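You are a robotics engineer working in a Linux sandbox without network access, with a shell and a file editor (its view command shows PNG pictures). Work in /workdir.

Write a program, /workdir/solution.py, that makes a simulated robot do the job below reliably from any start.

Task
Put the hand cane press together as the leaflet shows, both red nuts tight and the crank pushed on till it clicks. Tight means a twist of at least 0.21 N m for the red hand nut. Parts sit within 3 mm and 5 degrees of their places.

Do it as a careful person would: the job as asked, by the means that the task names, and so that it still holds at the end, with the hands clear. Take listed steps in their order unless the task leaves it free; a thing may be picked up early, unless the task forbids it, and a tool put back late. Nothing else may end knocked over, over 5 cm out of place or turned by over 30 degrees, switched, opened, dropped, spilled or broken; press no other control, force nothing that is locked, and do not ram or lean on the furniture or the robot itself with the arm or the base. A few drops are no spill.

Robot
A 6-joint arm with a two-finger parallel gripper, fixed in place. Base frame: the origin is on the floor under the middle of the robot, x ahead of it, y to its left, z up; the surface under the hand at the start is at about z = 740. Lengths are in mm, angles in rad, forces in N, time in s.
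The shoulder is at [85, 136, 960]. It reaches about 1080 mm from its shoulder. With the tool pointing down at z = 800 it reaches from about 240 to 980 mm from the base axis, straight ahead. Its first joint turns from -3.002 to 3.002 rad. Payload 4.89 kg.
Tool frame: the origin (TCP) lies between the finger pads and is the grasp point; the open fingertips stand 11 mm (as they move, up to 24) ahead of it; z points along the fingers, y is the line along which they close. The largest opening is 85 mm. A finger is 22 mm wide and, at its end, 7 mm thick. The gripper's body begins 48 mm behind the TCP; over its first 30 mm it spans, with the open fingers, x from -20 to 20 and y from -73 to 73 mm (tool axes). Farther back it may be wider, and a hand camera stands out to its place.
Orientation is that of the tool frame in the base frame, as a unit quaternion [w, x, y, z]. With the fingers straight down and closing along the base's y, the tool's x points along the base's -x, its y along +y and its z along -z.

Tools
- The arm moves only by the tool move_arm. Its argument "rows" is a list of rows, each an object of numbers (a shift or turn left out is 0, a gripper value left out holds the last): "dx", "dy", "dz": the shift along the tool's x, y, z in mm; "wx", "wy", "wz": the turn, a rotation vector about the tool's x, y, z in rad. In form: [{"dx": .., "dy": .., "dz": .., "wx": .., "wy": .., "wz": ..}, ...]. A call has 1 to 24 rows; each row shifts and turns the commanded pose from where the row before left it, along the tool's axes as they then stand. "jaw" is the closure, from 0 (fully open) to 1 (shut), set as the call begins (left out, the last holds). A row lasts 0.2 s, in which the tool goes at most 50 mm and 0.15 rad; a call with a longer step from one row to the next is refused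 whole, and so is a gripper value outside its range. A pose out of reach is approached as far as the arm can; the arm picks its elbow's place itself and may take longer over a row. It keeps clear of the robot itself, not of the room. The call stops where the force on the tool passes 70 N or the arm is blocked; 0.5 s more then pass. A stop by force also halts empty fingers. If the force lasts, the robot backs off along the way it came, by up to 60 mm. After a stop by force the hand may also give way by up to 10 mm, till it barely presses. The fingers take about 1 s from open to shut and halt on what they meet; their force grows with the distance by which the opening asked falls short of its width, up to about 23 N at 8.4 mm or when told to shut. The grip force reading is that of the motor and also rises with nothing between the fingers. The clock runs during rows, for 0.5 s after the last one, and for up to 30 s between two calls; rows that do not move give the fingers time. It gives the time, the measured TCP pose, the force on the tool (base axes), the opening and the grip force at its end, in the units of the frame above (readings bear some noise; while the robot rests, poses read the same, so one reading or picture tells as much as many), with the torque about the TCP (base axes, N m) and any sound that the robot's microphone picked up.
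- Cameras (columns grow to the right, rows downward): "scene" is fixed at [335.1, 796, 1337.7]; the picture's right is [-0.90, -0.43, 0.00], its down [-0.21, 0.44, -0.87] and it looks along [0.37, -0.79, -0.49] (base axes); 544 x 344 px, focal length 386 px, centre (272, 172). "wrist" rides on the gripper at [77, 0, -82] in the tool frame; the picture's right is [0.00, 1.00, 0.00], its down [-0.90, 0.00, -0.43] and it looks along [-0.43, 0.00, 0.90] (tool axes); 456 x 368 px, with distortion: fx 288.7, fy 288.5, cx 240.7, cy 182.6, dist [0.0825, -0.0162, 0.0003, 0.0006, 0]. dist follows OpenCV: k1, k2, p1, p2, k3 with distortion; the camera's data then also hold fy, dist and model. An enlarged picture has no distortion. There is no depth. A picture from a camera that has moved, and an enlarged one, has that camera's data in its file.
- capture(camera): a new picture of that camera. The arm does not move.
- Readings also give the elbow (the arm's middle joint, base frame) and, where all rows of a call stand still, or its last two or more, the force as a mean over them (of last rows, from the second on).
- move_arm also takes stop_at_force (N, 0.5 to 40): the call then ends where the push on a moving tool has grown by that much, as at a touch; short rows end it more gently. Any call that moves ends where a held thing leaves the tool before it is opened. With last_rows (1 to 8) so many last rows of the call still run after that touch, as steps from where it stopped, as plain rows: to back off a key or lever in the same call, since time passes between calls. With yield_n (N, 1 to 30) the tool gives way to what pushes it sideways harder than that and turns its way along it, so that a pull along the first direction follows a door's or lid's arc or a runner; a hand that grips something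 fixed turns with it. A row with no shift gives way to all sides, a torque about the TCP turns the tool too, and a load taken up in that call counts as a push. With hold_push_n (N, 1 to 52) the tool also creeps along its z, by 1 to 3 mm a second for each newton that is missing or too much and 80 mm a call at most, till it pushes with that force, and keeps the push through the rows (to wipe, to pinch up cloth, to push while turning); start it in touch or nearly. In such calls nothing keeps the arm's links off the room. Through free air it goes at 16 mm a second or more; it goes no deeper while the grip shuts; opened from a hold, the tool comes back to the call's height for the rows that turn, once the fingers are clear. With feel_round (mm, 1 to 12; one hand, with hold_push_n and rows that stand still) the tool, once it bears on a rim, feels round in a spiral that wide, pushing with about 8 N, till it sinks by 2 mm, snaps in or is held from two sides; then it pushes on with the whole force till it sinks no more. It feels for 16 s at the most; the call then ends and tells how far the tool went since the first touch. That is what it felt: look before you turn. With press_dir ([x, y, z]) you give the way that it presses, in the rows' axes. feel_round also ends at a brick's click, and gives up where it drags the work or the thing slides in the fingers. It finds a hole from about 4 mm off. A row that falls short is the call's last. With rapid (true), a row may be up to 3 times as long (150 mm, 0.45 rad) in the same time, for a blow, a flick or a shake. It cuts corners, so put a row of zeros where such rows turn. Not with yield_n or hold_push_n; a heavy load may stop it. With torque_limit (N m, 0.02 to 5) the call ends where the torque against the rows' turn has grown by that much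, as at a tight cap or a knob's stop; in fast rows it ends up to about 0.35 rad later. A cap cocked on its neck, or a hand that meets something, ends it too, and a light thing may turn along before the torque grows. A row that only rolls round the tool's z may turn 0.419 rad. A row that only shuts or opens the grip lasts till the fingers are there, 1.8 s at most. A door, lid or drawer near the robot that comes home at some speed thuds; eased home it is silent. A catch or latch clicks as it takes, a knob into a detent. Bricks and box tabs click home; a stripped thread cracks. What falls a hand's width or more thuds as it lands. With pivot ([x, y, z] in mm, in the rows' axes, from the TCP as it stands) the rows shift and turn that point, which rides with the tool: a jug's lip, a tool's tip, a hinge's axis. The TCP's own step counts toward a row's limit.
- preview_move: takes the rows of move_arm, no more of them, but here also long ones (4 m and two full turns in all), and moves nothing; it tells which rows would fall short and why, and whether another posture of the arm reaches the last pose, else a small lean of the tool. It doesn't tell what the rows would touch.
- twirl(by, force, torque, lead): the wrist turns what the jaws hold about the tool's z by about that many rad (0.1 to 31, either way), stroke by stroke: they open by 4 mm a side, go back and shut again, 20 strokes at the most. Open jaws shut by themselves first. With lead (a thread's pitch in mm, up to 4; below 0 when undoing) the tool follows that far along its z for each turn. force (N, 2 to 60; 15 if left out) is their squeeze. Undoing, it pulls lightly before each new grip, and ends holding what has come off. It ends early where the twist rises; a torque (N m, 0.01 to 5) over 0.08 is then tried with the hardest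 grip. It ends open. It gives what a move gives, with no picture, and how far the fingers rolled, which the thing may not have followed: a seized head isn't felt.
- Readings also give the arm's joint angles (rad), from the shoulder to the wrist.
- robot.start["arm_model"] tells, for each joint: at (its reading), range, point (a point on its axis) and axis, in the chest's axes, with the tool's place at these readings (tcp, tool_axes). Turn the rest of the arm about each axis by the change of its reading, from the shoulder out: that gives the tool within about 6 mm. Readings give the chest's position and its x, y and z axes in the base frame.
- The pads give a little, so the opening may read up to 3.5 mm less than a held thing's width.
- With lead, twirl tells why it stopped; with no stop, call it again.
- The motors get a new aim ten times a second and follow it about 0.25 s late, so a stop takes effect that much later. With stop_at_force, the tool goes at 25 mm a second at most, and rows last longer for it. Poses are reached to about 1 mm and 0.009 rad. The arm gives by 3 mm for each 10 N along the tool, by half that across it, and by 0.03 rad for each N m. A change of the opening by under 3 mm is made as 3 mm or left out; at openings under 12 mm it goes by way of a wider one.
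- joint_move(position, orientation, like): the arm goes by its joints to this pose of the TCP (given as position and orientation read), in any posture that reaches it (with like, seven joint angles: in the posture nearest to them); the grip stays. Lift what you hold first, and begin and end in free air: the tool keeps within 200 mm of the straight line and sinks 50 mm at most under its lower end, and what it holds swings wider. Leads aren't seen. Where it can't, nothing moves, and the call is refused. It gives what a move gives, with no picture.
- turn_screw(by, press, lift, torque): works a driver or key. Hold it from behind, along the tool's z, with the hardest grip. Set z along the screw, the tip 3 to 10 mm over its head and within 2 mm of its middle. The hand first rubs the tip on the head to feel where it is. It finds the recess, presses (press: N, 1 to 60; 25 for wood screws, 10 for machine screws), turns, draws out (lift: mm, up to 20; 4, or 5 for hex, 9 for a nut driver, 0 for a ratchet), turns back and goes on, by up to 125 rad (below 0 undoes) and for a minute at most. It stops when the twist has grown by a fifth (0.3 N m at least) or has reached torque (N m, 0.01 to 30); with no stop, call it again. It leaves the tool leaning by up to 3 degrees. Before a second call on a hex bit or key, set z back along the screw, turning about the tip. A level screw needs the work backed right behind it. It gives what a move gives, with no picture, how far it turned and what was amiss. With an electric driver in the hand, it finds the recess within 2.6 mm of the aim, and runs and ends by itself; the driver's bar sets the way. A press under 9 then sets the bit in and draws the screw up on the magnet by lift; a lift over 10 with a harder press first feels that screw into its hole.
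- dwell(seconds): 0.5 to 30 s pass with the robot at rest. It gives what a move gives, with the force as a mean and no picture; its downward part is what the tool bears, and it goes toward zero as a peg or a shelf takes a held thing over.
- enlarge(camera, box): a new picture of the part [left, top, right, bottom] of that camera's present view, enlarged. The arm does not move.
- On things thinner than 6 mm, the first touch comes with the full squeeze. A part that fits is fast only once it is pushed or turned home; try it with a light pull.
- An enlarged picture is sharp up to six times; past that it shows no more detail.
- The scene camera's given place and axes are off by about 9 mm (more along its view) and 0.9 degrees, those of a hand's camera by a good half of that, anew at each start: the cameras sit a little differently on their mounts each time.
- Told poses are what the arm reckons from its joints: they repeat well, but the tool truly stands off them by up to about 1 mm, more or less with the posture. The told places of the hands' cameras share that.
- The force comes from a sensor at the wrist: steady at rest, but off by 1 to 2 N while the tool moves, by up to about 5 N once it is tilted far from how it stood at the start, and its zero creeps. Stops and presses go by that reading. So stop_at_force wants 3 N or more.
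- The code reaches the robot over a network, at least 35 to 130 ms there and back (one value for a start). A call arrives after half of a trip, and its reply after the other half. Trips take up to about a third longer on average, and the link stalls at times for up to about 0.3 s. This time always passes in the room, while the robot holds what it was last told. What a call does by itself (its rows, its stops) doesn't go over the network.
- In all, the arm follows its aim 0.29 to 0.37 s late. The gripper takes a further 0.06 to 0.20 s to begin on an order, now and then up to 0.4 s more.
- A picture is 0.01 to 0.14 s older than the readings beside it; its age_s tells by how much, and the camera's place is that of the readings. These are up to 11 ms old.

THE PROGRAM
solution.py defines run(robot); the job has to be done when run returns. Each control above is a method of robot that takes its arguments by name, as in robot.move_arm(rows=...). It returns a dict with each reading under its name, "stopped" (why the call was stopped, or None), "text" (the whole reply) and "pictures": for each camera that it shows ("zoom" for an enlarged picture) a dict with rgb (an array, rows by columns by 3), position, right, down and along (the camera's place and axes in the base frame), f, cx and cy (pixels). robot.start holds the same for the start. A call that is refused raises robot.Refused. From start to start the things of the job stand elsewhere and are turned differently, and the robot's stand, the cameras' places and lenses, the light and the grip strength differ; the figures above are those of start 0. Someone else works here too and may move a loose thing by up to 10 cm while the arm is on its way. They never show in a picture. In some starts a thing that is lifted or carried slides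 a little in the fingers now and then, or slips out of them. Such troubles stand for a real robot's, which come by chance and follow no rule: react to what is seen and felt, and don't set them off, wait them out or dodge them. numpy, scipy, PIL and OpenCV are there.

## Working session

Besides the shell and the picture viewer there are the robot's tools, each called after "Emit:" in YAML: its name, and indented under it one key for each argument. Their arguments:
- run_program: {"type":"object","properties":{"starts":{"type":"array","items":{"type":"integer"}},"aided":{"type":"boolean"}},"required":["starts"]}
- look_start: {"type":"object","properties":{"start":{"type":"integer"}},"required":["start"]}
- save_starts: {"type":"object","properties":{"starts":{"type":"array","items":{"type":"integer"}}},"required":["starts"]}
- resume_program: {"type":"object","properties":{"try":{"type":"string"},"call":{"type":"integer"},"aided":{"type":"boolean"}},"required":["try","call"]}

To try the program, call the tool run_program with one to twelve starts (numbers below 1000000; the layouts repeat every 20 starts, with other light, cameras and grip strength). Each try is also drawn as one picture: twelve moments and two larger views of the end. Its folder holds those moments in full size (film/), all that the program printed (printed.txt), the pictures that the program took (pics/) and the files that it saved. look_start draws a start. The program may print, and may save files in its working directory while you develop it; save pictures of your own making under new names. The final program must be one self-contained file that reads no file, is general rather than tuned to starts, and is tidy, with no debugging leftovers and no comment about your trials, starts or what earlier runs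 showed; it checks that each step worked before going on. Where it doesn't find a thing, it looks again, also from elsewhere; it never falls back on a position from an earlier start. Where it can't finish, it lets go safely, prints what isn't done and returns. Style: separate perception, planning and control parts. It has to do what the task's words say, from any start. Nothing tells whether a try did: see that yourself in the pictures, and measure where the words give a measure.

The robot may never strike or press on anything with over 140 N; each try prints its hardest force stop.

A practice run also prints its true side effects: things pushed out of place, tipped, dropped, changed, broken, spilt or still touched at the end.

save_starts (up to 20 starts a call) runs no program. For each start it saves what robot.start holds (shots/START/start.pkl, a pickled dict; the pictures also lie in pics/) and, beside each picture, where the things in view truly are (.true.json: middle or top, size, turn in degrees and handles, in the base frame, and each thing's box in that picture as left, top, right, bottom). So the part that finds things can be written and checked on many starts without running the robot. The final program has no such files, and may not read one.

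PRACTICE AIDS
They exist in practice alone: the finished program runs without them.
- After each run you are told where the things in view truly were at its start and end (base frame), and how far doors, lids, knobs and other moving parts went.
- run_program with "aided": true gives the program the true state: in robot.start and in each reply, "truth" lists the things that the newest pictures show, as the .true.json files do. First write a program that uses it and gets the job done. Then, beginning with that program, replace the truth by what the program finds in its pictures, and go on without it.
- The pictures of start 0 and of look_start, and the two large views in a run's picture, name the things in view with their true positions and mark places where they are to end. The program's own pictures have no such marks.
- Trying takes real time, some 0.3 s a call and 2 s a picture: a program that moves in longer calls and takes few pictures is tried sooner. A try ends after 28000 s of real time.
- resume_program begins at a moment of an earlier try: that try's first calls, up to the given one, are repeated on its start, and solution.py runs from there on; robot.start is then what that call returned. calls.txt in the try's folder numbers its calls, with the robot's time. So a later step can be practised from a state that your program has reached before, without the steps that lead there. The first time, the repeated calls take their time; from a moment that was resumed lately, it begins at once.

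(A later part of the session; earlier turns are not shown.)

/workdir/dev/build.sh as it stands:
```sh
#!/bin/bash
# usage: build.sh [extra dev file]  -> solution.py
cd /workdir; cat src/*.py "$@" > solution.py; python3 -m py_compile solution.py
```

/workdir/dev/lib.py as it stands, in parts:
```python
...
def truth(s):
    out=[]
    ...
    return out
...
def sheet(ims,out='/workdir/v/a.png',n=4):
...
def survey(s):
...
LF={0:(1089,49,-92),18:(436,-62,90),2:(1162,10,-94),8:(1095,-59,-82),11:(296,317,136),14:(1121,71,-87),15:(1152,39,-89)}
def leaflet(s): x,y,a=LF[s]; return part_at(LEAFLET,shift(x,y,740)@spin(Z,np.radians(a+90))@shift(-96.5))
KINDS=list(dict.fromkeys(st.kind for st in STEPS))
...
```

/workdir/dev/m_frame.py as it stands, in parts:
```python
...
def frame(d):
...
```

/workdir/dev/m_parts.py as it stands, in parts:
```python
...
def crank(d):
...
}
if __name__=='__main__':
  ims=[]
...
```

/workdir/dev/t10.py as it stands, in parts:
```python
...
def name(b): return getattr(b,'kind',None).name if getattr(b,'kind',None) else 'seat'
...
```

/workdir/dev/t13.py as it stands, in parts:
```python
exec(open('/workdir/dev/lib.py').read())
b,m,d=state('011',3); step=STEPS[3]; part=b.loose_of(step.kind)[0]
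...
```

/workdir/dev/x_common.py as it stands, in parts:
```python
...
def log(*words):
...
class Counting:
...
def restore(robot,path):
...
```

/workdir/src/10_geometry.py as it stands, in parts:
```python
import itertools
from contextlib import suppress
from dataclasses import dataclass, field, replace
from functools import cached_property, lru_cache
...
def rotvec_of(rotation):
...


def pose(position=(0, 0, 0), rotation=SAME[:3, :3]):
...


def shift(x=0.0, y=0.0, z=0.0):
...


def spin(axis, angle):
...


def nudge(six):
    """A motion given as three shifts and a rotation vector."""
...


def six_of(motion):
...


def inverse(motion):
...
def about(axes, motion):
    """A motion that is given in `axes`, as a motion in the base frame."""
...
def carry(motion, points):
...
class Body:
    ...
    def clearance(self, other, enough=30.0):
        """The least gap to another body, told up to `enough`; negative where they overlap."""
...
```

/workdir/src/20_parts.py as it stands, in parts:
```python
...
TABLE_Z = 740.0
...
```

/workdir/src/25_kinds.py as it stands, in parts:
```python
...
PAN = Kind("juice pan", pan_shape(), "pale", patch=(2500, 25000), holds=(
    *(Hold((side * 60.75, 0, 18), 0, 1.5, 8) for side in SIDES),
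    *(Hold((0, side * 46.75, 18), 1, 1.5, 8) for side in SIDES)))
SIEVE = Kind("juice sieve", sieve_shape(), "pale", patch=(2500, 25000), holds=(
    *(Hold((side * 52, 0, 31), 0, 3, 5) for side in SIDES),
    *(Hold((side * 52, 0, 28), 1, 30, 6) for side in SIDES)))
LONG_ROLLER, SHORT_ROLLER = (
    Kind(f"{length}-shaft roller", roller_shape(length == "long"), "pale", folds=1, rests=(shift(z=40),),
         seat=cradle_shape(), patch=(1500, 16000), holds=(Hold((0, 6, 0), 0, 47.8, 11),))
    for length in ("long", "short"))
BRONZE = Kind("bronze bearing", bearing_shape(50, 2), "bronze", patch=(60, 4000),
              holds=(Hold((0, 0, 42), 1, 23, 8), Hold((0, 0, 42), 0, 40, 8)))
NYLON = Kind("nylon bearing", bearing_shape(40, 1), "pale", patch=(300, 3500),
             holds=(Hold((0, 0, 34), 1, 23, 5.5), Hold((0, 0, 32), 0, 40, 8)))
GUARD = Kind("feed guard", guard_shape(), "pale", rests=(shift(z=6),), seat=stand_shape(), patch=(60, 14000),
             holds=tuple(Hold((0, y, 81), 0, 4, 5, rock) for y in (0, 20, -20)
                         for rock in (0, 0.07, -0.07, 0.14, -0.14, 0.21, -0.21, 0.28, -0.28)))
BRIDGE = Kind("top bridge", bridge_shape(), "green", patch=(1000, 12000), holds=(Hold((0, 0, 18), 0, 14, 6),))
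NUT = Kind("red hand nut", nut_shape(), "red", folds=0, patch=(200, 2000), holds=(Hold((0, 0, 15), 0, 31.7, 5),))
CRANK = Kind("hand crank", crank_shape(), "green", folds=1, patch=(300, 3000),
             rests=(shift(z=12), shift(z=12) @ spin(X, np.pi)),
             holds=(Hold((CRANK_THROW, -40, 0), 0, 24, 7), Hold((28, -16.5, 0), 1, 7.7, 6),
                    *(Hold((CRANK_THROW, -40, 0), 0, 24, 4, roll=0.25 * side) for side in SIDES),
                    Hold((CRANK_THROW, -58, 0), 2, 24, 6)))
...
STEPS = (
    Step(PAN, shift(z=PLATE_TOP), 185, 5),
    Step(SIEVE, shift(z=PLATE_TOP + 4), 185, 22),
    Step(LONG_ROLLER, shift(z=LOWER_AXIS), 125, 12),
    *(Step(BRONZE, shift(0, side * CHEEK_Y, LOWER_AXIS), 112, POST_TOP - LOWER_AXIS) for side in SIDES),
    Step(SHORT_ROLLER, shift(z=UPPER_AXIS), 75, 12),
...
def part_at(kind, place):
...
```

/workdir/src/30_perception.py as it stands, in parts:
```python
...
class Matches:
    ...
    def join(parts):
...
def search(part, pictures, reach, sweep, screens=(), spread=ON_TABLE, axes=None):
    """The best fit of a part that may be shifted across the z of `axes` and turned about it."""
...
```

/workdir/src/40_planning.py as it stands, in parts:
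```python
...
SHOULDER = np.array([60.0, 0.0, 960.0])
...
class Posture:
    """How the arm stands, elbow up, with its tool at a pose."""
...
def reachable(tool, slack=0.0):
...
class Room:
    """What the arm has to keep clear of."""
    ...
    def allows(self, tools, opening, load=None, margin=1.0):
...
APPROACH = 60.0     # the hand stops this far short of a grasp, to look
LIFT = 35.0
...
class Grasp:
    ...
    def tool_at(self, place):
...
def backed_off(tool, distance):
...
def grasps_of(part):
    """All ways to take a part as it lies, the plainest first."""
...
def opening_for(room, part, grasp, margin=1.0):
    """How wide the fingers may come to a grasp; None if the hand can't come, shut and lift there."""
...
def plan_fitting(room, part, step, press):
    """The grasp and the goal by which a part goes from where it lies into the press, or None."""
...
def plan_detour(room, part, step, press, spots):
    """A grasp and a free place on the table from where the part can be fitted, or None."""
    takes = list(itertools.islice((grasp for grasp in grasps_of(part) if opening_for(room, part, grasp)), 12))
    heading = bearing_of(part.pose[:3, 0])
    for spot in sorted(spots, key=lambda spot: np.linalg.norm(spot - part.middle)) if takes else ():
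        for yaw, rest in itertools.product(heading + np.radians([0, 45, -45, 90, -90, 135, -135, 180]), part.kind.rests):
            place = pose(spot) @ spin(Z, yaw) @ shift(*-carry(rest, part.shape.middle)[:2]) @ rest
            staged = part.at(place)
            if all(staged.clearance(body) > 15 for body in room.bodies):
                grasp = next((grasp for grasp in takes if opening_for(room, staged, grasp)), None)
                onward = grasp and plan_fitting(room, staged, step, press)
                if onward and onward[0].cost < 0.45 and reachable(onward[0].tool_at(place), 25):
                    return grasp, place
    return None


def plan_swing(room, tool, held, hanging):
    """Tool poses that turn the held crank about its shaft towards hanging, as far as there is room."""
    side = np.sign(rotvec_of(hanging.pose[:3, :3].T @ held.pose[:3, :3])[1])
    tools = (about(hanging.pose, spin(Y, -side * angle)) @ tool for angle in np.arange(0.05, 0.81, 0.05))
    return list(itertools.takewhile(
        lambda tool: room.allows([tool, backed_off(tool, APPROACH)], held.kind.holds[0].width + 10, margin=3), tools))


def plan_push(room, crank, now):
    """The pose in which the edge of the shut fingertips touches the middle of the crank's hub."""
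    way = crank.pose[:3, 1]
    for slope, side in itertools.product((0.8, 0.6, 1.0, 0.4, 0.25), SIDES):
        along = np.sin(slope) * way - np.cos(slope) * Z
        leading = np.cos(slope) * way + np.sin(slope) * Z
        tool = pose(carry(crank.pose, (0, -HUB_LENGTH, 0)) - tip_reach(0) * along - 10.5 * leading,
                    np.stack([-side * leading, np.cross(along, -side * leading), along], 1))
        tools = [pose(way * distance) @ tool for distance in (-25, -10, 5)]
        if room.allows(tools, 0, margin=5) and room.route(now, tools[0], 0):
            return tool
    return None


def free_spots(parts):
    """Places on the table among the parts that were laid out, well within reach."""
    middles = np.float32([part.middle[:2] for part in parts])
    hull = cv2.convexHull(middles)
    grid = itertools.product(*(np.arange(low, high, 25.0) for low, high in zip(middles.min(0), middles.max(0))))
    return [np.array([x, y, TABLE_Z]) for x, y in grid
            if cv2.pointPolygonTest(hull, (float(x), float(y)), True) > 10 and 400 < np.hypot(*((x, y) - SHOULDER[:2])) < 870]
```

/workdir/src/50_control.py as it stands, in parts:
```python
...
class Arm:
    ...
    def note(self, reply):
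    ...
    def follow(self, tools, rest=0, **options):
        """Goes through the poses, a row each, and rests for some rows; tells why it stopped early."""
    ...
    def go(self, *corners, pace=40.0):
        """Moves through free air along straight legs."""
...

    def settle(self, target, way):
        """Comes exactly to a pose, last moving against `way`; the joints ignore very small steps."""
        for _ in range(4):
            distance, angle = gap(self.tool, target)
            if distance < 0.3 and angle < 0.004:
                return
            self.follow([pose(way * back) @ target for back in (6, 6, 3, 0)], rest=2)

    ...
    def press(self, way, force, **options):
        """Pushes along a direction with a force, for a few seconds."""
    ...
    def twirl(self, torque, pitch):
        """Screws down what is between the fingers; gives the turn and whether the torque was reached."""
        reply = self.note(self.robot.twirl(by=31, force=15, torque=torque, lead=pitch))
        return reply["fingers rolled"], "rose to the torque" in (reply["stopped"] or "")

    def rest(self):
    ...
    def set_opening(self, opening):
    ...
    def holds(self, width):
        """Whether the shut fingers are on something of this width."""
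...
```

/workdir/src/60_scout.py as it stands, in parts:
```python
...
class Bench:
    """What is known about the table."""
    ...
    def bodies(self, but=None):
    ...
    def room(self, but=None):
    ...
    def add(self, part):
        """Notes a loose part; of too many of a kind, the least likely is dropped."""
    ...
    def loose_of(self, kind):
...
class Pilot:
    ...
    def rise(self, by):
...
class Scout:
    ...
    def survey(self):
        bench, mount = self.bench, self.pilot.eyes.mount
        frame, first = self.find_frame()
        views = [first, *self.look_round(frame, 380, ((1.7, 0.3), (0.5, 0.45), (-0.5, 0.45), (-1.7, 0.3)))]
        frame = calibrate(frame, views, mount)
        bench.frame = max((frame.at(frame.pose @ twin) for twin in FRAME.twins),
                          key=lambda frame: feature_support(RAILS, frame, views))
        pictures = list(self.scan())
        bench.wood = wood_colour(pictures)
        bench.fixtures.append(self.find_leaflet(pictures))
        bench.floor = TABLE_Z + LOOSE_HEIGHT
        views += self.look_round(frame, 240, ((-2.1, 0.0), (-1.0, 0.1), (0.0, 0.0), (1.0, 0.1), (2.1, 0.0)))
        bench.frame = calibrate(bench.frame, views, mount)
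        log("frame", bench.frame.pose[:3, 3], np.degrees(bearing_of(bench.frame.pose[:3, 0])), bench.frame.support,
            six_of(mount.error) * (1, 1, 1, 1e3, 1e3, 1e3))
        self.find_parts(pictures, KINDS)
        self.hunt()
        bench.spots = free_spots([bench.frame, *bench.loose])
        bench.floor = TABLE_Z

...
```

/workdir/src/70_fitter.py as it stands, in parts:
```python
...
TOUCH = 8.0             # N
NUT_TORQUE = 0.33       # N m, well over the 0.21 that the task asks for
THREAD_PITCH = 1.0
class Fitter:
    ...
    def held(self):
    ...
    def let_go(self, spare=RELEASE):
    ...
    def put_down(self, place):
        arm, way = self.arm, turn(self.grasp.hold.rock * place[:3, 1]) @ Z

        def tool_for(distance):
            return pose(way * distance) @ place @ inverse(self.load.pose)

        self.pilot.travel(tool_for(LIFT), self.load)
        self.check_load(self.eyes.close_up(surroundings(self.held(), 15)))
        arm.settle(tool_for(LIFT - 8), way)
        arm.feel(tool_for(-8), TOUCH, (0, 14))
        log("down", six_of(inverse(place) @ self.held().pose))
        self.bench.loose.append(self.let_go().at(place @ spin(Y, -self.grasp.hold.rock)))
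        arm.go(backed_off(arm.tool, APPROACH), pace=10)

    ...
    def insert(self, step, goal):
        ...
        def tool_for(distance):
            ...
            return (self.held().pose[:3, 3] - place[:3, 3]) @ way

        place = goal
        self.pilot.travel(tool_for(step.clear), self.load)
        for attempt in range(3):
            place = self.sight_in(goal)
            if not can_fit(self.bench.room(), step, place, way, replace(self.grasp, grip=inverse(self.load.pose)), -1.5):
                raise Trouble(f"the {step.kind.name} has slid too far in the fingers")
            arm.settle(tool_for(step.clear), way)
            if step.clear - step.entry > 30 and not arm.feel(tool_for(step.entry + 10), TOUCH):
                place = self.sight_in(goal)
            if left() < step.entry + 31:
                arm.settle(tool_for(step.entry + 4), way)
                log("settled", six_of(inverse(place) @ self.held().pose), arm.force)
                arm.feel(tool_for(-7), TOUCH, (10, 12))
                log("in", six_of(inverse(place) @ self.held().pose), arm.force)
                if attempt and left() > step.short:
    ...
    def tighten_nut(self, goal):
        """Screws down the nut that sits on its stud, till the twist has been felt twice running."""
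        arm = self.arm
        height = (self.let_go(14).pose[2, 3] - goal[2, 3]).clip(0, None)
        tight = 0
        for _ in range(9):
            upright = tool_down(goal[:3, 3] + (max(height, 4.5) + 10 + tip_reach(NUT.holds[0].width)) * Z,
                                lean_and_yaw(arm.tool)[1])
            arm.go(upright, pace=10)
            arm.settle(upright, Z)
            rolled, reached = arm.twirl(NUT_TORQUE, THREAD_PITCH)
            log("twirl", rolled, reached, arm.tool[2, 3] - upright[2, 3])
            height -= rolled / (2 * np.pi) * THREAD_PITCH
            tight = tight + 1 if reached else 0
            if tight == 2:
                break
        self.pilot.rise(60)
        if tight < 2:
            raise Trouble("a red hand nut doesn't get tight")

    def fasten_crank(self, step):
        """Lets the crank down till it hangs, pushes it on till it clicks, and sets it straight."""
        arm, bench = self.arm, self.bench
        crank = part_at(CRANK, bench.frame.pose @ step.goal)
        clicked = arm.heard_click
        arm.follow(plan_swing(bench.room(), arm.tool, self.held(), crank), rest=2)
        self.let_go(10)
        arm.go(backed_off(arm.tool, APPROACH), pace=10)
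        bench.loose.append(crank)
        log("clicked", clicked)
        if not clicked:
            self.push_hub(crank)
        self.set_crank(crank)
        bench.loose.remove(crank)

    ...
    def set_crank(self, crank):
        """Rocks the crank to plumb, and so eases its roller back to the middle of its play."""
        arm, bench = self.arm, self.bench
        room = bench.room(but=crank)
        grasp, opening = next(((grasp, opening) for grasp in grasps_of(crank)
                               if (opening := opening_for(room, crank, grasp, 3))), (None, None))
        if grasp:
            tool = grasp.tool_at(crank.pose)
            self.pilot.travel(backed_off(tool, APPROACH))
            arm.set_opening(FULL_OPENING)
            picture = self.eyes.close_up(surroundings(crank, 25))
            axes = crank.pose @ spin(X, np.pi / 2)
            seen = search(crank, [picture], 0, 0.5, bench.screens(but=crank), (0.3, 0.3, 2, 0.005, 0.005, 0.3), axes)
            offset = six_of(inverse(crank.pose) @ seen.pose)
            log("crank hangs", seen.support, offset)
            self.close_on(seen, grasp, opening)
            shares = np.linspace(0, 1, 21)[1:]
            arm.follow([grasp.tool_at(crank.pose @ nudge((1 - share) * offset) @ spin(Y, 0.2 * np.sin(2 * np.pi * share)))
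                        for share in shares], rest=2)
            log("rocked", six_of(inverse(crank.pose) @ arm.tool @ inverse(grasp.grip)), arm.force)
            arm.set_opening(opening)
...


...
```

```bash
cd /workdir && cat runs/016_start7/log.txt
```

```text
326 SAVED 10
326 == red hand nut
328 grasp Hold(centre=(0, 0, 15), closing=0, width=31.7, depth=5, rock=0.0, roll=0.0) 0.00 53.70
330 seen 0.84 [0.5 0.5 -0.3 | 0.0 -0.0 3.0]
334 gripped 31.40 [-0.1 -0.2 -0.0 | 0.2 -0.0 0.1] [1.1 0.5 1.0] 40.90
335 lifted [0.9 0.8 0.0] (-0.12 0.13 0.00)
336 load 0.81 [-0.1 -0.1 0.6 | -0.4 -0.4 0.0]
338 load 0.74 [-0.2 0.0 0.3 | 0.0 -0.1 0.0]
338 press 0.71 [0.2 0.0 -0.0 | 0.0 -0.0 0.0]
346 settled [-0.3 0.1 16.8 | 0.2 0.5 0.1] [0.5 1.0 0.5]
347 in [0.5 0.1 7.0 | 0.0 0.3 0.1] [1.5 0.8 2.0]
354 twirl 17.45 False -2.26
360 twirl 15.71 False -2.19
366 STOP the twist at the wrist rose to the torque asked for
366 twirl 4.45 True -0.69
372 STOP the twist at the wrist rose to the torque asked for
372 twirl 2.74 True 1.11
375 placed 0.83 [0.2 -0.3 -0.6 | -0.3 -0.1 0.0]
375 cpu 1
375 SAVED 11
375 == red hand nut
377 grasp Hold(centre=(0, 0, 15), closing=0, width=31.7, depth=5, rock=0.0, roll=0.0) 0.00 53.70
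380 seen 0.82 [0.5 0.3 -0.3 | 0.0 0.0 3.3]
384 gripped 31.40 [0.2 0.0 -0.3 | -0.1 0.2 -0.2] [0.5 0.3 1.1] 40.80
385 lifted [0.4 0.7 -0.1] (-0.11 0.08 0.00)
386 load 0.77 [-0.1 0.2 0.9 | -0.2 -0.4 0.0]
388 load 0.74 [-0.2 0.0 0.2 | 0.1 -0.1 0.0]
388 press 0.44 [0.4 0.1 -0.0 | 0.0 -0.0 -0.0]
396 settled [0.4 -0.2 17.4 | 0.1 -0.3 -0.1] [-0.6 1.0 -0.1]
397 in [-0.0 0.2 6.9 | 0.1 -0.1 -0.1] [0.4 1.0 1.0]
400 twirl 17.63 False -2.42
406 twirl 15.71 False -2.71
412 STOP the twist at the wrist rose to the torque asked for
412 twirl 4.45 True -0.11
418 STOP the twist at the wrist rose to the torque asked for
418 twirl 0.00 True -0.41
424 twist 0.45 0.39 (0.28 -0.01)
427 twist 1.62 0.45 (0.40 0.16)
430 twist 2.66 0.23 (0.11 0.03)
433 twist 3.94 0.28 (0.06 0.20)
436 twist 4.88 0.16 (0.03 0.01)
439 twist 6.05 0.35 (0.14 0.01)
442 twist 7.22 0.27 (0.02 -0.06)
445 twist 8.28 0.42 (0.27 0.33)
448 twist 9.69 0.38 (0.34 0.31)
451 twist 10.75 0.36 (0.03 0.28)
454 twist 12.06 0.35 (0.25 -0.12)
457 twist 13.11 0.15 (0.31 0.24)
460 twist 14.31 0.19 (0.12 -0.22)
463 twist 15.50 0.15 (0.20 -0.16)
466 empty 0.00
468 placed 0.82 [0.1 0.3 -0.3 | 0.0 -0.4 0.1]
468 cpu 1
468 SAVED 12
468 == hand crank
470 grasp Hold(centre=(56.0, -40, 0), closing=0, width=24, depth=7, rock=0.0, roll=0.0) 0.14 46.00
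473 seen 0.79 [0.9 0.3 -0.3 | 0.0 0.0 -0.1]
477 gripped 24.10 [0.0 0.2 -0.3 | -0.2 -0.0 0.1] [0.1 1.5 1.1] 40.90
478 STOP stopped in row 7: the held thing left the tool; the commanded pose is now the measured one
478 TROUBLE a move was stopped in row 7: the held thing left the tool; the commanded pose is now the measured one
479 LOST hand crank [760.4 -211.6 803.6]
479 == hand crank
483 hunt (hand crank)
485 fits ((cran 0.64) (cran 0.28))
485 lead green 1197 [723.0 -187.8 770.0] hand crank
487 grasp Hold(centre=(56.0, -40, 0), closing=0, width=24, depth=7, rock=0.0, roll=0.0) 0.14 46.00
489 seen 0.76 [0.6 -0.2 0.3 | 0.0 -0.0 -0.1]
493 gripped 23.70 [-0.1 0.0 0.1 | -0.1 -0.3 -0.1] [-0.1 1.0 0.7] 40.60
494 lifted [0.2 0.7 -0.9] (-0.12 -0.01 -0.01)
495 load 0.72 [0.5 0.2 -0.1 | 0.0 0.0 -0.2]
497 load 0.70 [0.0 0.0 -0.1 | -0.1 -0.1 -0.1]
497 press 0.00 [0.0 0.0 0.0 | 0.0 0.0 0.0]
505 settled [0.2 -21.4 0.4 | -0.1 0.3 -0.0] [0.4 1.3 -0.9]
506 SOUND heard: snap
506 in [0.7 2.1 -1.2 | -0.2 0.2 0.1] [0.4 -0.7 -1.6]
509 clicked True
514 crank hangs 0.65 [0.3 0.9 0.3 | -0.0 0.0 0.3]
518 gripped 24.10 [-0.5 0.1 0.2 | 0.1 -0.2 0.1] [0.5 1.4 2.4] 41.10
519 rocked [0.2 -1.1 0.7 | 0.0 -0.2 0.2] [-0.4 2.8 0.2]
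523 placed 0.66 [0.5 -1.6 1.0 | -0.0 0.0 0.4]
523 cpu 2
```

```bash
cd /workdir && cat > dev/x_c.py <<'EOF'
def run(robot):
    job=restore(Counting(robot),'/workdir/runs/016_start7/state_11.pkl'); arm=job.arm; R=arm.robot
    def nut(tag):
        t=[t for t in R.capture(camera='scene')['truth'] if 'nut' in t['name']]
        log(tag,[(x['centre'],x['yaw']) for x in t if x['centre'][1]<0])
    nut('start')
    for tq in (0.15,0.25,0.33,0.33,0.45,0.6):
        r=arm.note(R.twirl(by=6,force=15,torque=tq,lead=1.0)); nut(f'twirl {tq} {r["fingers rolled"]} {r["strokes"]} {r["stopped"]}')
    arm.set_opening(0); t0=arm.tool; nut('shut')
    for sgn in (1,-1):
      for i in range(5):
        r=arm.note(R.move_arm(rows=[{'wz':0.01*sgn}]*6)); m=np.array([R.dwell(seconds=0.5)['moment'][2] for _ in range(8)])
        nut(f'twist {np.degrees(six_of(inverse(t0)@arm.tool)[5]):.1f} {r["moment"][2]} mean {m.mean():.2f} sd {m.std():.2f}')
EOF
dev/build.sh dev/x_common.py dev/x_c.py
```

```text
(no output)
```

Emit:
resume_program:
  try: "016_start7"
  call: 411
  aided: true

```text
start 7: the program ran to its end; ended at 1421 s after 115 calls; force stops 0; side effects: hp nut is still touched; picture: runs/017_start7/film.png
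truly, at the start (base frame, mm): juice pan middle [721.0, 181.0, 753.0], turned -92.0 degrees; juice sieve middle [869.0, 277.0, 758.0], turned -174.0 degrees; long-shaft roller middle [491.0, 216.0, 780.0], turned -155.0 degrees; short-shaft roller middle [562.0, 262.0, 780.0], turned -155.0 degrees; bronze bearing middle [609.0, 105.0, 765.0], turned -126.0 degrees; nylon bearing middle [610.0, -150.0, 760.0], turned 146.0 degrees; bronze bearing middle [532.0, -151.0, 765.0], turned 5.0 degrees; nylon bearing middle [464.0, -142.0, 760.0], turned 27.0 degrees; top bridge middle [583.0, -301.0, 752.0], turned 135.0 degrees; feed guard middle [742.0, -344.0, 789.0], turned -69.0 degrees; red hand nut middle [478.0, 27.0, 750.0], turned -94.0 degrees; red hand nut middle [491.0, -70.0, 750.0], turned 174.0 degrees; hand crank middle [732.0, -212.0, 752.0], turned -136.0 degrees; roller cradle middle [527.0, 238.0, 760.0], turned -65.0 degrees
truly, at the end (base frame, mm): juice pan middle [640.0, -6.0, 763.0], turned -89.0 degrees; juice sieve middle [640.0, -6.0, 772.0], turned -91.0 degrees; long-shaft roller middle [640.0, -11.0, 818.0], turned 180.0 degrees; short-shaft roller middle [641.0, 1.0, 867.0], turned -180.0 degrees; nylon bearing middle [640.0, 56.0, 888.0], turned 89.0 degrees; bronze bearing middle [640.0, -67.0, 843.0], turned 90.0 degrees; nylon bearing middle [640.0, -67.0, 888.0], turned 90.0 degrees; top bridge middle [639.0, -5.0, 920.0], turned 90.0 degrees; feed guard middle [601.0, -5.0, 843.0], turned -90.0 degrees; red hand nut middle [666.0, 57.0, 926.0], turned -68.0 degrees; red hand nut middle [614.0, -67.0, 926.0], turned 176.0 degrees; hand crank middle [732.0, -212.0, 752.0], turned -136.0 degrees; cane press leaflet middle [914.0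, -89.0, 873.0], turned -88.0 degrees; guard stand middle [742.0, -344.0, 753.0], turned -69.0 degrees; roller cradle middle [527.0, 238.0, 760.0], turned -65.0 degrees
```

```bash
cd /workdir && grep -v STOP runs/017_start7/log.txt
```

```text
376 start (((614.00 -67.00 927.00) 90.00))
378 twirl 0.15 4.328 4 the twist at the wrist rose to the torque asked for (((614.00 -67.00 926.00) -168.00))
380 twirl 0.25 0.0 2 the twist at the wrist rose to the torque asked for (((614.00 -67.00 926.00) -172.00))
382 twirl 0.33 0.0 2 the twist at the wrist rose to the torque asked for (((614.00 -67.00 926.00) -178.00))
384 twirl 0.33 0.0 2 the twist at the wrist rose to the torque asked for (((614.00 -67.00 926.00) -180.00))
386 twirl 0.45 2.827 5 the twist at the wrist rose to the torque asked for (((614.00 -67.00 926.00) 178.00))
388 twirl 0.6 3.979 5 it turns too hard, or the strokes slip, at about 0.57 N m (((614.00 -67.00 926.00) 176.00))
390 shut (((614.00 -67.00 926.00) 176.00))
400 twist 2.8 0.34 mean 0.05 sd 0.07 (((614.00 -67.00 926.00) 176.00))
410 twist 6.0 0.49 mean 0.18 sd 0.05 (((614.00 -67.00 926.00) 176.00))
420 twist 9.3 0.44 mean 0.23 sd 0.03 (((614.00 -67.00 926.00) 175.00))
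430 twist 12.9 0.42 mean 0.17 sd 0.04 (((614.00 -67.00 926.00) 174.00))
440 twist 16.4 0.42 mean 0.09 sd 0.06 (((614.00 -67.00 926.00) 174.00))
450 twist 14.4 -0.3 mean 0.03 sd 0.07 (((614.00 -67.00 926.00) 174.00))
460 twist 10.3 0.05 mean 0.15 sd 0.04 (((614.00 -67.00 926.00) 175.00))
470 twist 7.5 -0.2 mean 0.09 sd 0.03 (((614.00 -67.00 926.00) 175.00))
480 twist 4.1 -0.11 mean -0.03 sd 0.04 (((614.00 -67.00 926.00) 176.00))
490 twist 0.3 -0.09 mean -0.06 sd 0.01 (((614.00 -67.00 926.00) 176.00))
```

```bash
cd /workdir && python3 - <<'EOF'
def sub(f,a,b,n=1):
    s=open(f).read(); assert a in s,(f,a[:50]); open(f,'w').write(s.replace(a,b,n))
sub('src/10_geometry.py','import itertools\n','import itertools\nimport re\n')
C='src/50_control.py'
sub(C,'''        """Screws down what is between the fingers; gives the turn and whether the torque was reached."""
        reply = self.note(self.robot.twirl(by=31, force=15, torque=torque, lead=pitch))
        return reply["fingers rolled"], "rose to the torque" in (reply["stopped"] or "")
''','''        """Screws down what is between the fingers; gives their turn and the twist that ended it."""
        reply = self.note(self.robot.twirl(by=31, force=15, torque=torque, lead=pitch))
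        why = reply["stopped"] or ""
        slipped = re.search(r"at about ([\\d.]+) N m", why)
        return reply["fingers rolled"], torque if "rose to the torque" in why else float(slipped[1]) if slipped else 0.0
''')
sub(C,'def settle(self, target, way):','def settle(self, target, way, within=0.4):')
sub(C,'if distance < 0.3 and angle < 0.004:','if distance < within and angle < 0.015 * within:')
F='src/70_fitter.py'
sub(F,'NUT_TORQUE = 0.33       # N m, well over the 0.21 that the task asks for','NUT_TORQUE = 0.33       # N m; aimed at\nNUT_TIGHT = 0.25        # N m; enough, with a margin over the 0.21 that the task asks for')
sub(F,'rolled, reached = arm.twirl','rolled, twist = arm.twirl')
sub(F,'log("twirl", rolled, reached,','log("twirl", rolled, twist,')
sub(F,'tight + 1 if reached else 0','tight + 1 if twist >= NUT_TIGHT else 0')
sub(F,'''            arm.go(upright, pace=10)
            arm.settle(upright, Z)
''','''            arm.go(upright, pace=10)
            arm.settle(upright, Z, 0.8)
''')
sub(F,'arm.settle(tool_for(step.clear), way)','arm.settle(tool_for(step.clear), way, 1.0)')
sub(F,'arm.settle(tool_for(LIFT - 8), way)','arm.settle(tool_for(LIFT - 8), way, 0.8)')
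sub(F,'''            arm.follow([grasp.tool_at(crank.pose @ nudge((1 - share) * offset) @ spin(Y, 0.2 * np.sin(2 * np.pi * share)))
                        for share in shares], rest=2)''','''            arm.follow([grasp.tool_at(crank.pose @ nudge((1 - share) * offset) @ shift(y=share * min(offset[1], 0.8))
                                      @ spin(Y, 0.2 * np.sin(2 * np.pi * share))) for share in shares], rest=2)''')
EOF
cat > dev/t9.py <<'EOF'
exec(open('/workdir/dev/lib.py').read())
def true_parts(s,fr=None):
    P=[]
    for t in truth(s):
        k=[k for k in KINDS if k.name==t['name']][0]; a=np.radians(t['yaw']); c=np.array(t['centre'])
        off={PAN:90,SIEVE:90,BRONZE:90,NYLON:90,GUARD:90,BRIDGE:90,NUT:0,LONG_ROLLER:180,SHORT_ROLLER:180,CRANK:139.4}[k]
        T=spin(Z,a+np.radians(off))@k.rests[0]; m=carry(T,k.shape.middle)
        P.append(part_at(k,shift(c[0]-m[0],c[1]-m[1],740)@T))
    return P
def simulate(s,b):
    o=[]; t0=time.time(); press=b.frame.pose
    for st in STEPS:
        res=''
        for _ in range(2):
            parts=b.loose_of(st.kind)
            if not parts: res='?'; break
            plans=[(p,*pl) for p in parts if (pl:=plan_fitting(b.room(but=p),p,st,press))]
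            if plans:
                p,g,goal=min(plans,key=lambda x:x[1].cost); res+=f"{g.cost:.2f}/{opening_for(b.room(but=p),p,g)-g.hold.width:.0f}"; break
            p=parts[0]; d=plan_detour(b.room(but=p),p,st,press,b.spots)
            if not d: res+='FAIL'; break
            res+=f'DET({d[0].cost:.2f},{d[1][0,3]:.0f},{d[1][1,3]:.0f})'; p.pose=d[1]
        if parts: b.loose.remove(p)
        if st.kind is CRANK and plans:
            cr=part_at(CRANK,press@st.goal); tool=goal@g.grip
            sw=plan_swing(b.room(),tool,part_at(CRANK,goal),cr); res+=f' swing{len(sw)} push{plan_push(b.room(),cr,shift(z=100)@tool) is not None} set{next((round(g.cost,2) for g in grasps_of(cr) if opening_for(b.room(),cr,g,3)),None)}'
        o.append(f"{st.kind.name.split()[0][:2]}{st.kind.name.split()[-1][:2]} {res}".replace('/22','')); b.fitted.append(part_at(st.kind,press@st.goal))
    print(s,round(time.time()-t0,1),', '.join(o),flush=True)
if __name__=='__main__':
  for s in LF:
    b=Bench(); b.frame=survey(s)[0]; b.fixtures=[leaflet(s)]; b.floor=TABLE_Z
    for p in true_parts(s): b.add(p)
    b.spots=free_spots([b.frame,*b.loose]); simulate(s,b)
EOF
python3 dev/t9.py
```

```text
0 1.1 jupa 0.30, jusi 0.26, loro 0.06, brbe 0.00, brbe 0.00, shro 0.01, nybe 0.00, nybe 0.00, fegu 1.11/56, tobr 0.00, renu 0.00, renu 0.00, hacr 0.14 swing6 pushFalse set0.47
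18 7.1 jupa DET(0.48,588,-381)0.39, jusi 0.26, loro 0.23, brbe 0.00, brbe 0.28, shro 0.01, nybe 0.00, nybe 0.00, fegu 0.00, tobr 0.00, renu 0.00, renu 0.52/8, hacr 0.14 swing4 pushFalse set0.47
2 1.1 jupa 0.30, jusi 0.35, loro 0.06, brbe 0.00, brbe 0.00, shro 0.01, nybe 0.00, nybe 0.00, fegu 0.40, tobr 0.00, renu 0.00, renu 0.00, hacr 0.48/8 swing1 pushFalse set0.47
8 1.3 jupa 0.30, jusi 0.26, loro 0.06, brbe 0.00, brbe 0.00, shro 0.01, nybe 0.00, nybe 0.00, fegu 1.01/56, tobr 0.00, renu 0.00, renu 0.09, hacr 0.14 swing6 pushFalse set0.47
11 4.1 jupa 0.30, jusi 0.26, loro 0.34, brbe 0.00, brbe DET(0.70,483,615)0.17/14, shro 0.01, nybe 0.00, nybe 0.00, fegu 0.00, tobr 0.00, renu 0.00, renu 0.52, hacr 0.14 swing9 pushFalse set0.47
14 1.1 jupa 0.30, jusi 1.22, loro 0.06, brbe 0.00, brbe 0.17, shro 0.01, nybe 0.00, nybe 0.00, fegu 0.37/33, tobr 0.00, renu 0.00, renu 0.00, hacr 0.14 swing4 pushFalse set0.47
15 3.7 jupa FAIL, jusi 0.35, loro 0.06, brbe 0.00, brbe 0.00, shro 0.01, nybe 0.00, nybe 0.00, fegu 0.09, tobr 0.00, renu 0.00, renu 0.09, hacr 0.48/8 swing1 pushFalse set0.47
```

```bash
cd /workdir && cat > dev/t13.py <<'EOF'
__name__='x'; exec(open('/workdir/dev/t9.py').read())
def bench(s):
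    b=Bench(); b.frame=survey(s)[0]; b.fixtures=[leaflet(s)]; b.floor=TABLE_Z
    for p in true_parts(s): b.add(p)
    b.spots=free_spots([b.frame,*b.loose]); return b
def who(room,tool,op): return sorted([(round(Room([x],0).clearance(tool,op),1),getattr(x,'kind',None) and x.kind.name) for x in room.bodies],key=lambda t:t[0])[:2],round(Room([]).clearance(tool,op)),round(Posture(tool).slack)
for s in (0,2):
    b=bench(s); press=b.frame.pose; p=b.loose_of(CRANK)[0]; b.loose=[]; b.fitted=[part_at(st.kind,press@st.goal) for st in STEPS[:-1]]
    g,goal=plan_fitting(b.room(),p,STEPS[-1],press); cr=part_at(CRANK,press@STEPS[-1].goal); print(g.hold,g.grip[:3,0],g.grip[:3,2],goal[:3,0])
    side=np.sign(rotvec_of(cr.pose[:3,:3].T@goal[:3,:3])[1])
    for a in (0,0.1,0.3,0.4,0.6,0.8): t=about(cr.pose,spin(Y,-side*a))@goal@g.grip; print(a,who(b.room(),t,34),who(b.room(),backed_off(t,60),34))
b=bench(15); p=b.loose_of(PAN)[0]; print(p.pose[:3,3],b.frame.pose[:3,3],b.fixtures[0].middle)
for g in grasps_of(p):
    t=g.tool_at(p.pose)
    if reachable(t,-10): print(g.hold.centre,round(g.cost,2),g.grip[:3,0],who(b.room(but=p),t,10),round(Room([p],0).clearance(t,10),1),opening_for(b.room(but=p),p,g))
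EOF
python3 dev/t13.py
```

```text
Hold(centre=(56.0, -40, 0), closing=0, width=24, depth=7, rock=0.0, roll=0.0) [-0.  1.  0.] [ 0.  0. -1.] [ 1. -0. -0.]
0 ([(6.2, 'top bridge'), (13.2, 'frame')], 30, 90) ([(25.7, 'top bridge'), (28.0, 'nylon bearing')], 30, 90)
0.1 ([(14.8, 'top bridge'), (16.4, 'frame')], 30, 87) ([(25.7, 'top bridge'), (28.0, 'nylon bearing')], 30, 72)
0.3 ([(19.5, 'long-shaft roller'), (23.9, 'top bridge')], 30, 39) ([(25.7, 'top bridge'), (28.0, 'nylon bearing')], 30, 11)
0.4 ([(19.2, 'long-shaft roller'), (26.2, 'top bridge')], 30, 14) ([(25.7, 'top bridge'), (28.9, 'nylon bearing')], 30, -18)
0.6 ([(19.6, 'long-shaft roller'), (27.3, 'frame')], 28, -32) ([(30.0, 'frame'), (30.0, 'leaflet')], 30, -73)
0.8 ([(19.2, 'long-shaft roller'), (np.float64(21.2), 'leaflet')], 16, -74) ([(np.float64(4.3), 'leaflet'), (30.0, 'frame')], 30, -122)
Hold(centre=(56.0, -40, 0), closing=0, width=24, depth=4, rock=0.0, roll=-0.25) [-0.02  1.    0.08] [ 0.25  0.09 -0.97] [1.   0.01 0.  ]
0 ([(2.3, 'top bridge'), (10.3, 'nylon bearing')], 30, 73) ([(30.0, 'frame'), (30.0, 'leaflet')], 30, 73)
0.1 ([(2.6, 'top bridge'), (8.5, 'nylon bearing')], 30, 77) ([(30.0, 'frame'), (30.0, 'leaflet')], 30, 77)
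0.3 ([(9.0, 'top bridge'), (10.0, 'frame')], 30, 52) ([(30.0, 'frame'), (30.0, 'leaflet')], 30, 38)
0.4 ([(17.8, 'long-shaft roller'), (17.9, 'top bridge')], 30, 27) ([(30.0, 'frame'), (30.0, 'leaflet')], 30, 7)
0.6 ([(17.7, 'long-shaft roller'), (26.2, 'frame')], 30, -22) ([(30.0, 'frame'), (30.0, 'leaflet')], 30, -52)
0.8 ([(17.8, 'long-shaft roller'), (25.1, 'frame')], 23, -68) ([(30.0, 'frame'), (30.0, 'leaflet')], 30, -106)
[983. 463. 740.] [838.84  95.84 739.57] [1152.   39.  872.]
(60.75, 0, 18) 0.83 [-0.    0.87  0.5 ] ([(np.float64(-27.2), 'frame'), (30.0, 'leaflet')], 7, -1) 4.2 None
(60.75, 0, 18) 0.83 [-0.   -0.87 -0.5 ] ([(np.float64(-27.2), 'frame'), (30.0, 'leaflet')], 7, 4) 4.2 None
(-60.75, 0, 18) 0.83 [-0.   -0.87 -0.5 ] ([(30.0, 'frame'), (30.0, 'leaflet')], 7, 2) 4.2 23.5
(60.75, 0, 18) 0.97 [-0.    0.79  0.62] ([(np.float64(-38.4), 'frame'), (30.0, 'leaflet')], 6, -2) 4.2 None
(60.75, 0, 18) 0.97 [-0.   -0.79 -0.62] ([(np.float64(-38.4), 'frame'), (30.0, 'leaflet')], 6, 25) 4.2 None
(-60.75, 0, 18) 0.97 [-0.   -0.79 -0.62] ([(30.0, 'frame'), (30.0, 'leaflet')], 6, 23) 4.2 23.5
(60.75, 0, 18) 1.11 [-0.    0.69  0.72] ([(np.float64(-48.0), 'frame'), (np.float64(1.4), 'short-shaft roller')], 6, -4) 3.8 None
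(60.75, 0, 18) 1.11 [-0.   -0.69 -0.72] ([(np.float64(-48.0), 'frame'), (np.float64(1.4), 'short-shaft roller')], 6, 40) 3.8 None
(-60.75, 0, 18) 1.11 [-0.   -0.69 -0.72] ([(np.float64(0.9), 'short-shaft roller'), (np.float64(5.3), 'long-shaft roller')], 6, 37) 3.8 None
(60.75, 0, 18) 1.26 [-0.    0.57  0.82] ([(np.float64(-56.5), 'frame'), (np.float64(-39.1), 'short-shaft roller')], 5, -6) 1.0 None
(60.75, 0, 18) 1.26 [-0.   -0.57 -0.82] ([(np.float64(-56.5), 'frame'), (np.float64(-39.1), 'short-shaft roller')], 2, 48) 1.0 None
(-60.75, 0, 18) 1.26 [-0.   -0.57 -0.82] ([(np.float64(-39.8), 'short-shaft roller'), (np.float64(-35.8), 'long-shaft roller')], 2, 45) 1.0 None
```

```bash
cd /workdir && cat > dev/t13.py <<'EOF'
__name__='x'; exec(open('/workdir/dev/t9.py').read())
def bench(s):
    b=Bench(); b.frame=survey(s)[0]; b.fixtures=[leaflet(s)]; b.floor=TABLE_Z
    for p in true_parts(s): b.add(p)
    b.spots=free_spots([b.frame,*b.loose]); return b
import matplotlib; matplotlib.use('Agg'); import matplotlib.pyplot as plt
fig,ax=plt.subplots(2,3,figsize=(13,10))
for a,s in zip(ax.ravel(),(15,18,11,14,0,2)):
    b=bench(s)
    for x in b.bodies():
        h=cv2.convexHull(np.float32(carry(x.pose,x.shape.corners)[:,:2]))[:,0]; a.fill(h[:,0],h[:,1],alpha=0.5)
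    sp=np.array(b.spots); a.plot(sp[:,0],sp[:,1],'k.',ms=2); a.set_aspect('equal'); a.set_title(s); t=np.linspace(-1.2,1.2); a.plot(60+921*np.cos(t),921*np.sin(t),'r')
plt.tight_layout(); plt.savefig('v/a.png',dpi=80)
EOF
python3 dev/t13.py 2>&1 | tail -3
```

```text
    import matplotlib; matplotlib.use('Agg'); import matplotlib.pyplot as plt
    ^^^^^^^^^^^^^^^^^
ModuleNotFoundError: No module named 'matplotlib'
```

```bash
cd /workdir && cat >> dev/lib.py <<'EOF'
def plan_view(b,label='',extra=()):
    im=np.full((420,420,3),255,np.uint8); f=lambda p:np.int32(np.c_[210-np.atleast_2d(p)[:,1]*0.3,400-np.atleast_2d(p)[:,0]*0.3])
    for x in [*b.bodies(),*extra]:
        c={'green':(0,140,0),'red':(220,0,0),'bronze':(220,130,0),'pale':(90,90,200)}[x.kind.colour] if isinstance(x,Part) else (160,130,90)
        cv2.polylines(im,[cv2.convexHull(f(carry(x.pose,x.shape.corners)))],True,c,1)
    for p in b.spots: cv2.circle(im,tuple(f(p)[0].tolist()),0,(0,0,0))
    t=np.linspace(-1.4,1.4); cv2.polylines(im,[f(np.c_[60+921*np.cos(t),921*np.sin(t)])],False,(255,0,0)); cv2.putText(im,str(label),(5,15),0,0.5,(0,0,0)); return im
EOF
cat > dev/t13.py <<'EOF'
__name__='x'; exec(open('/workdir/dev/t9.py').read())
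def bench(s):
    b=Bench(); b.frame=survey(s)[0]; b.fixtures=[leaflet(s)]; b.floor=TABLE_Z
    for p in true_parts(s): b.add(p)
    b.spots=free_spots([b.frame,*b.loose]); return b
sheet([plan_view(bench(s),s) for s in (15,18,11,14,0,2)],n=3)
EOF
python3 dev/t13.py 2>&1 | tail -3
```

```text
(no output)
```

View /workdir/v/a.png

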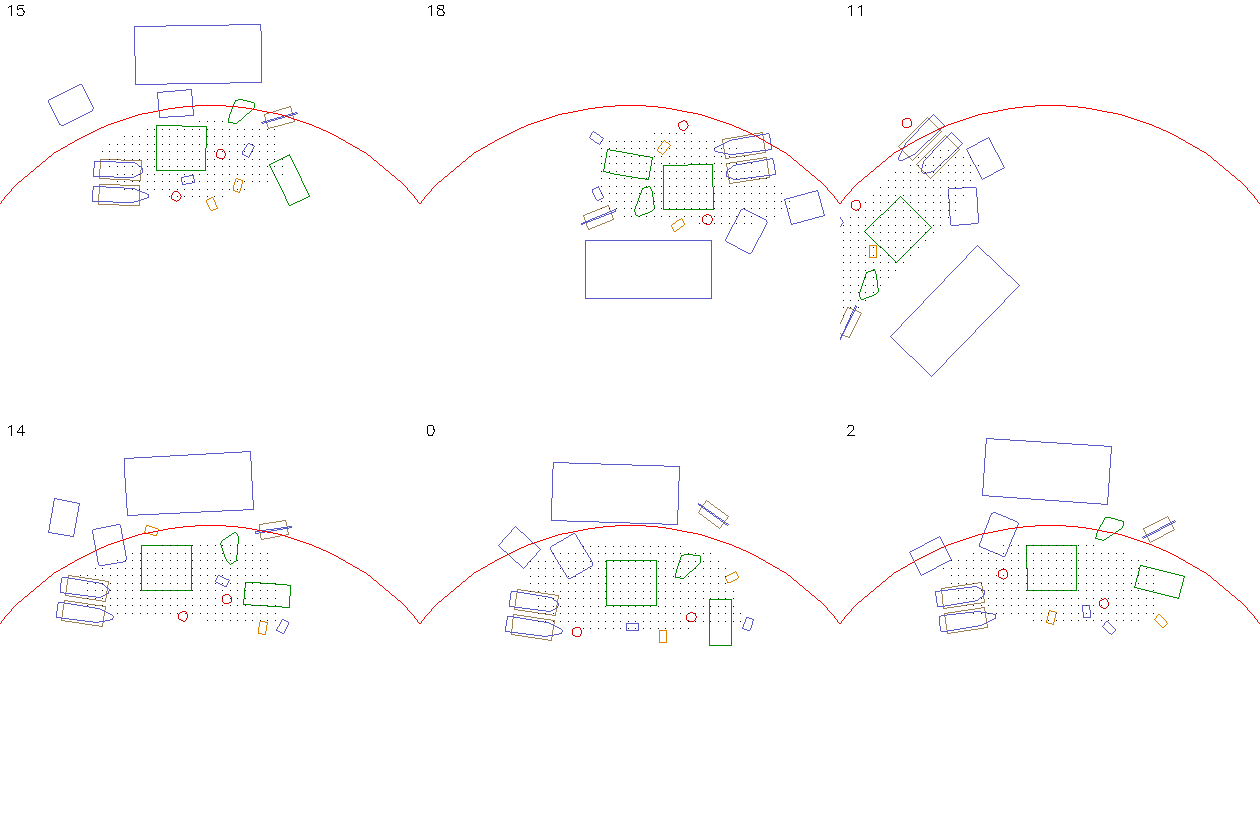

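```bash
cd /workdir && python3 - <<'EOF'
def sub(f,a,b,n=1):
    s=open(f).read(); assert a in s,(f,a[:50]); open(f,'w').write(s.replace(a,b,n))
L='src/40_planning.py'
s=open(L).read(); a=s.index('def free_spots'); s=s[:a]+'''def free_spots(press, parts):
    """Places within reach on that stretch of the table over which the parts were laid out."""
    middles = carry(inverse(press), [part.middle for part in parts])[:, :2]
    grid = itertools.product(*(np.arange(low + 20, high - 10, 25.0) for low, high in zip(middles.min(0), middles.max(0))))
    spots = (carry(press, (x, y, 0)) for x, y in grid)
    return [spot for spot in spots if 400 < np.hypot(*(spot - SHOULDER)[:2]) < 940]
'''
open(L,'w').write(s)
sub(L,'''lambda tool: room.allows([tool, backed_off(tool, APPROACH)], held.kind.holds[0].width + 10, margin=3), tools))''',
'''lambda tool: room.allows([tool, backed_off(tool, 25)], held.kind.holds[0].width + 10), tools))''')
sub(L,'''for distance in (-25, -10, 5)]
        if room.allows(tools, 0, margin=5)''','''for distance in (-25, -10, 2)]
        if room.allows(tools, 0, margin=4)''')
sub(L,'reachable(onward[0].tool_at(place), 25)','reachable(onward[0].tool_at(place), 12)')
sub('src/60_scout.py','free_spots([bench.frame, *bench.loose])','free_spots(bench.frame.pose, [bench.frame, *bench.loose])')
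sub('src/70_fitter.py','''        self.let_go(10)
        arm.go(backed_off(arm.tool, APPROACH), pace=10)
''','''        self.let_go(10)
        arm.go(backed_off(arm.tool, 25), pace=10)
        self.pilot.rise(30)
''')
sub('src/70_fitter.py','search(crank, [picture], 0, 0.5,','search(crank, [picture], 0, 0.8,')
sub('dev/t9.py','free_spots([b.frame,*b.loose])','free_spots(b.frame.pose,[b.frame,*b.loose])')
EOF
python3 dev/t9.py; dev/build.sh dev/x_common.py
```

```text
0 1.3 jupa 0.30, jusi 0.26, loro 0.06, brbe 0.00, brbe 0.00, shro 0.01, nybe 0.00, nybe 0.00, fegu 1.11/56, tobr 0.00, renu 0.00, renu 0.00, hacr 0.14 swing8 pushTrue set0.47
18 7.0 jupa DET(0.48,596,-385)0.39, jusi 0.26, loro 0.23, brbe 0.00, brbe 0.28, shro 0.01, nybe 0.00, nybe 0.00, fegu 0.00, tobr 0.00, renu 0.00, renu 0.52/8, hacr 0.14 swing4 pushTrue set0.47
2 1.2 jupa 0.30, jusi 0.35, loro 0.06, brbe 0.00, brbe 0.00, shro 0.01, nybe 0.00, nybe 0.00, fegu 0.40, tobr 0.00, renu 0.00, renu 0.00, hacr 0.48/8 swing3 pushTrue set0.47
8 1.4 jupa 0.30, jusi 0.26, loro 0.06, brbe 0.00, brbe 0.00, shro 0.01, nybe 0.00, nybe 0.00, fegu 1.01/56, tobr 0.00, renu 0.00, renu 0.09, hacr 0.14 swing7 pushTrue set0.47
11 3.1 jupa 0.30, jusi 0.26, loro 0.34, brbe 0.00, brbe DET(0.70,482,607)0.28/14, shro 0.01, nybe 0.00, nybe 0.00, fegu 0.00, tobr 0.00, renu 0.00, renu 0.52, hacr 0.14 swing11 pushTrue set0.47
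14 1.2 jupa 0.30, jusi 1.22, loro 0.06, brbe 0.00, brbe 0.17, shro 0.01, nybe 0.00, nybe 0.00, fegu 0.37/33, tobr 0.00, renu 0.00, renu 0.00, hacr 0.14 swing4 pushTrue set0.47
15 3.6 jupa DET(0.83,901,404)0.30, jusi 0.35, loro 0.06, brbe 0.00, brbe 0.00, shro 0.01, nybe 0.00, nybe 0.00, fegu 0.09, tobr 0.00, renu 0.00, renu 0.09, hacr 0.48/8 swing3 pushTrue set0.47
```

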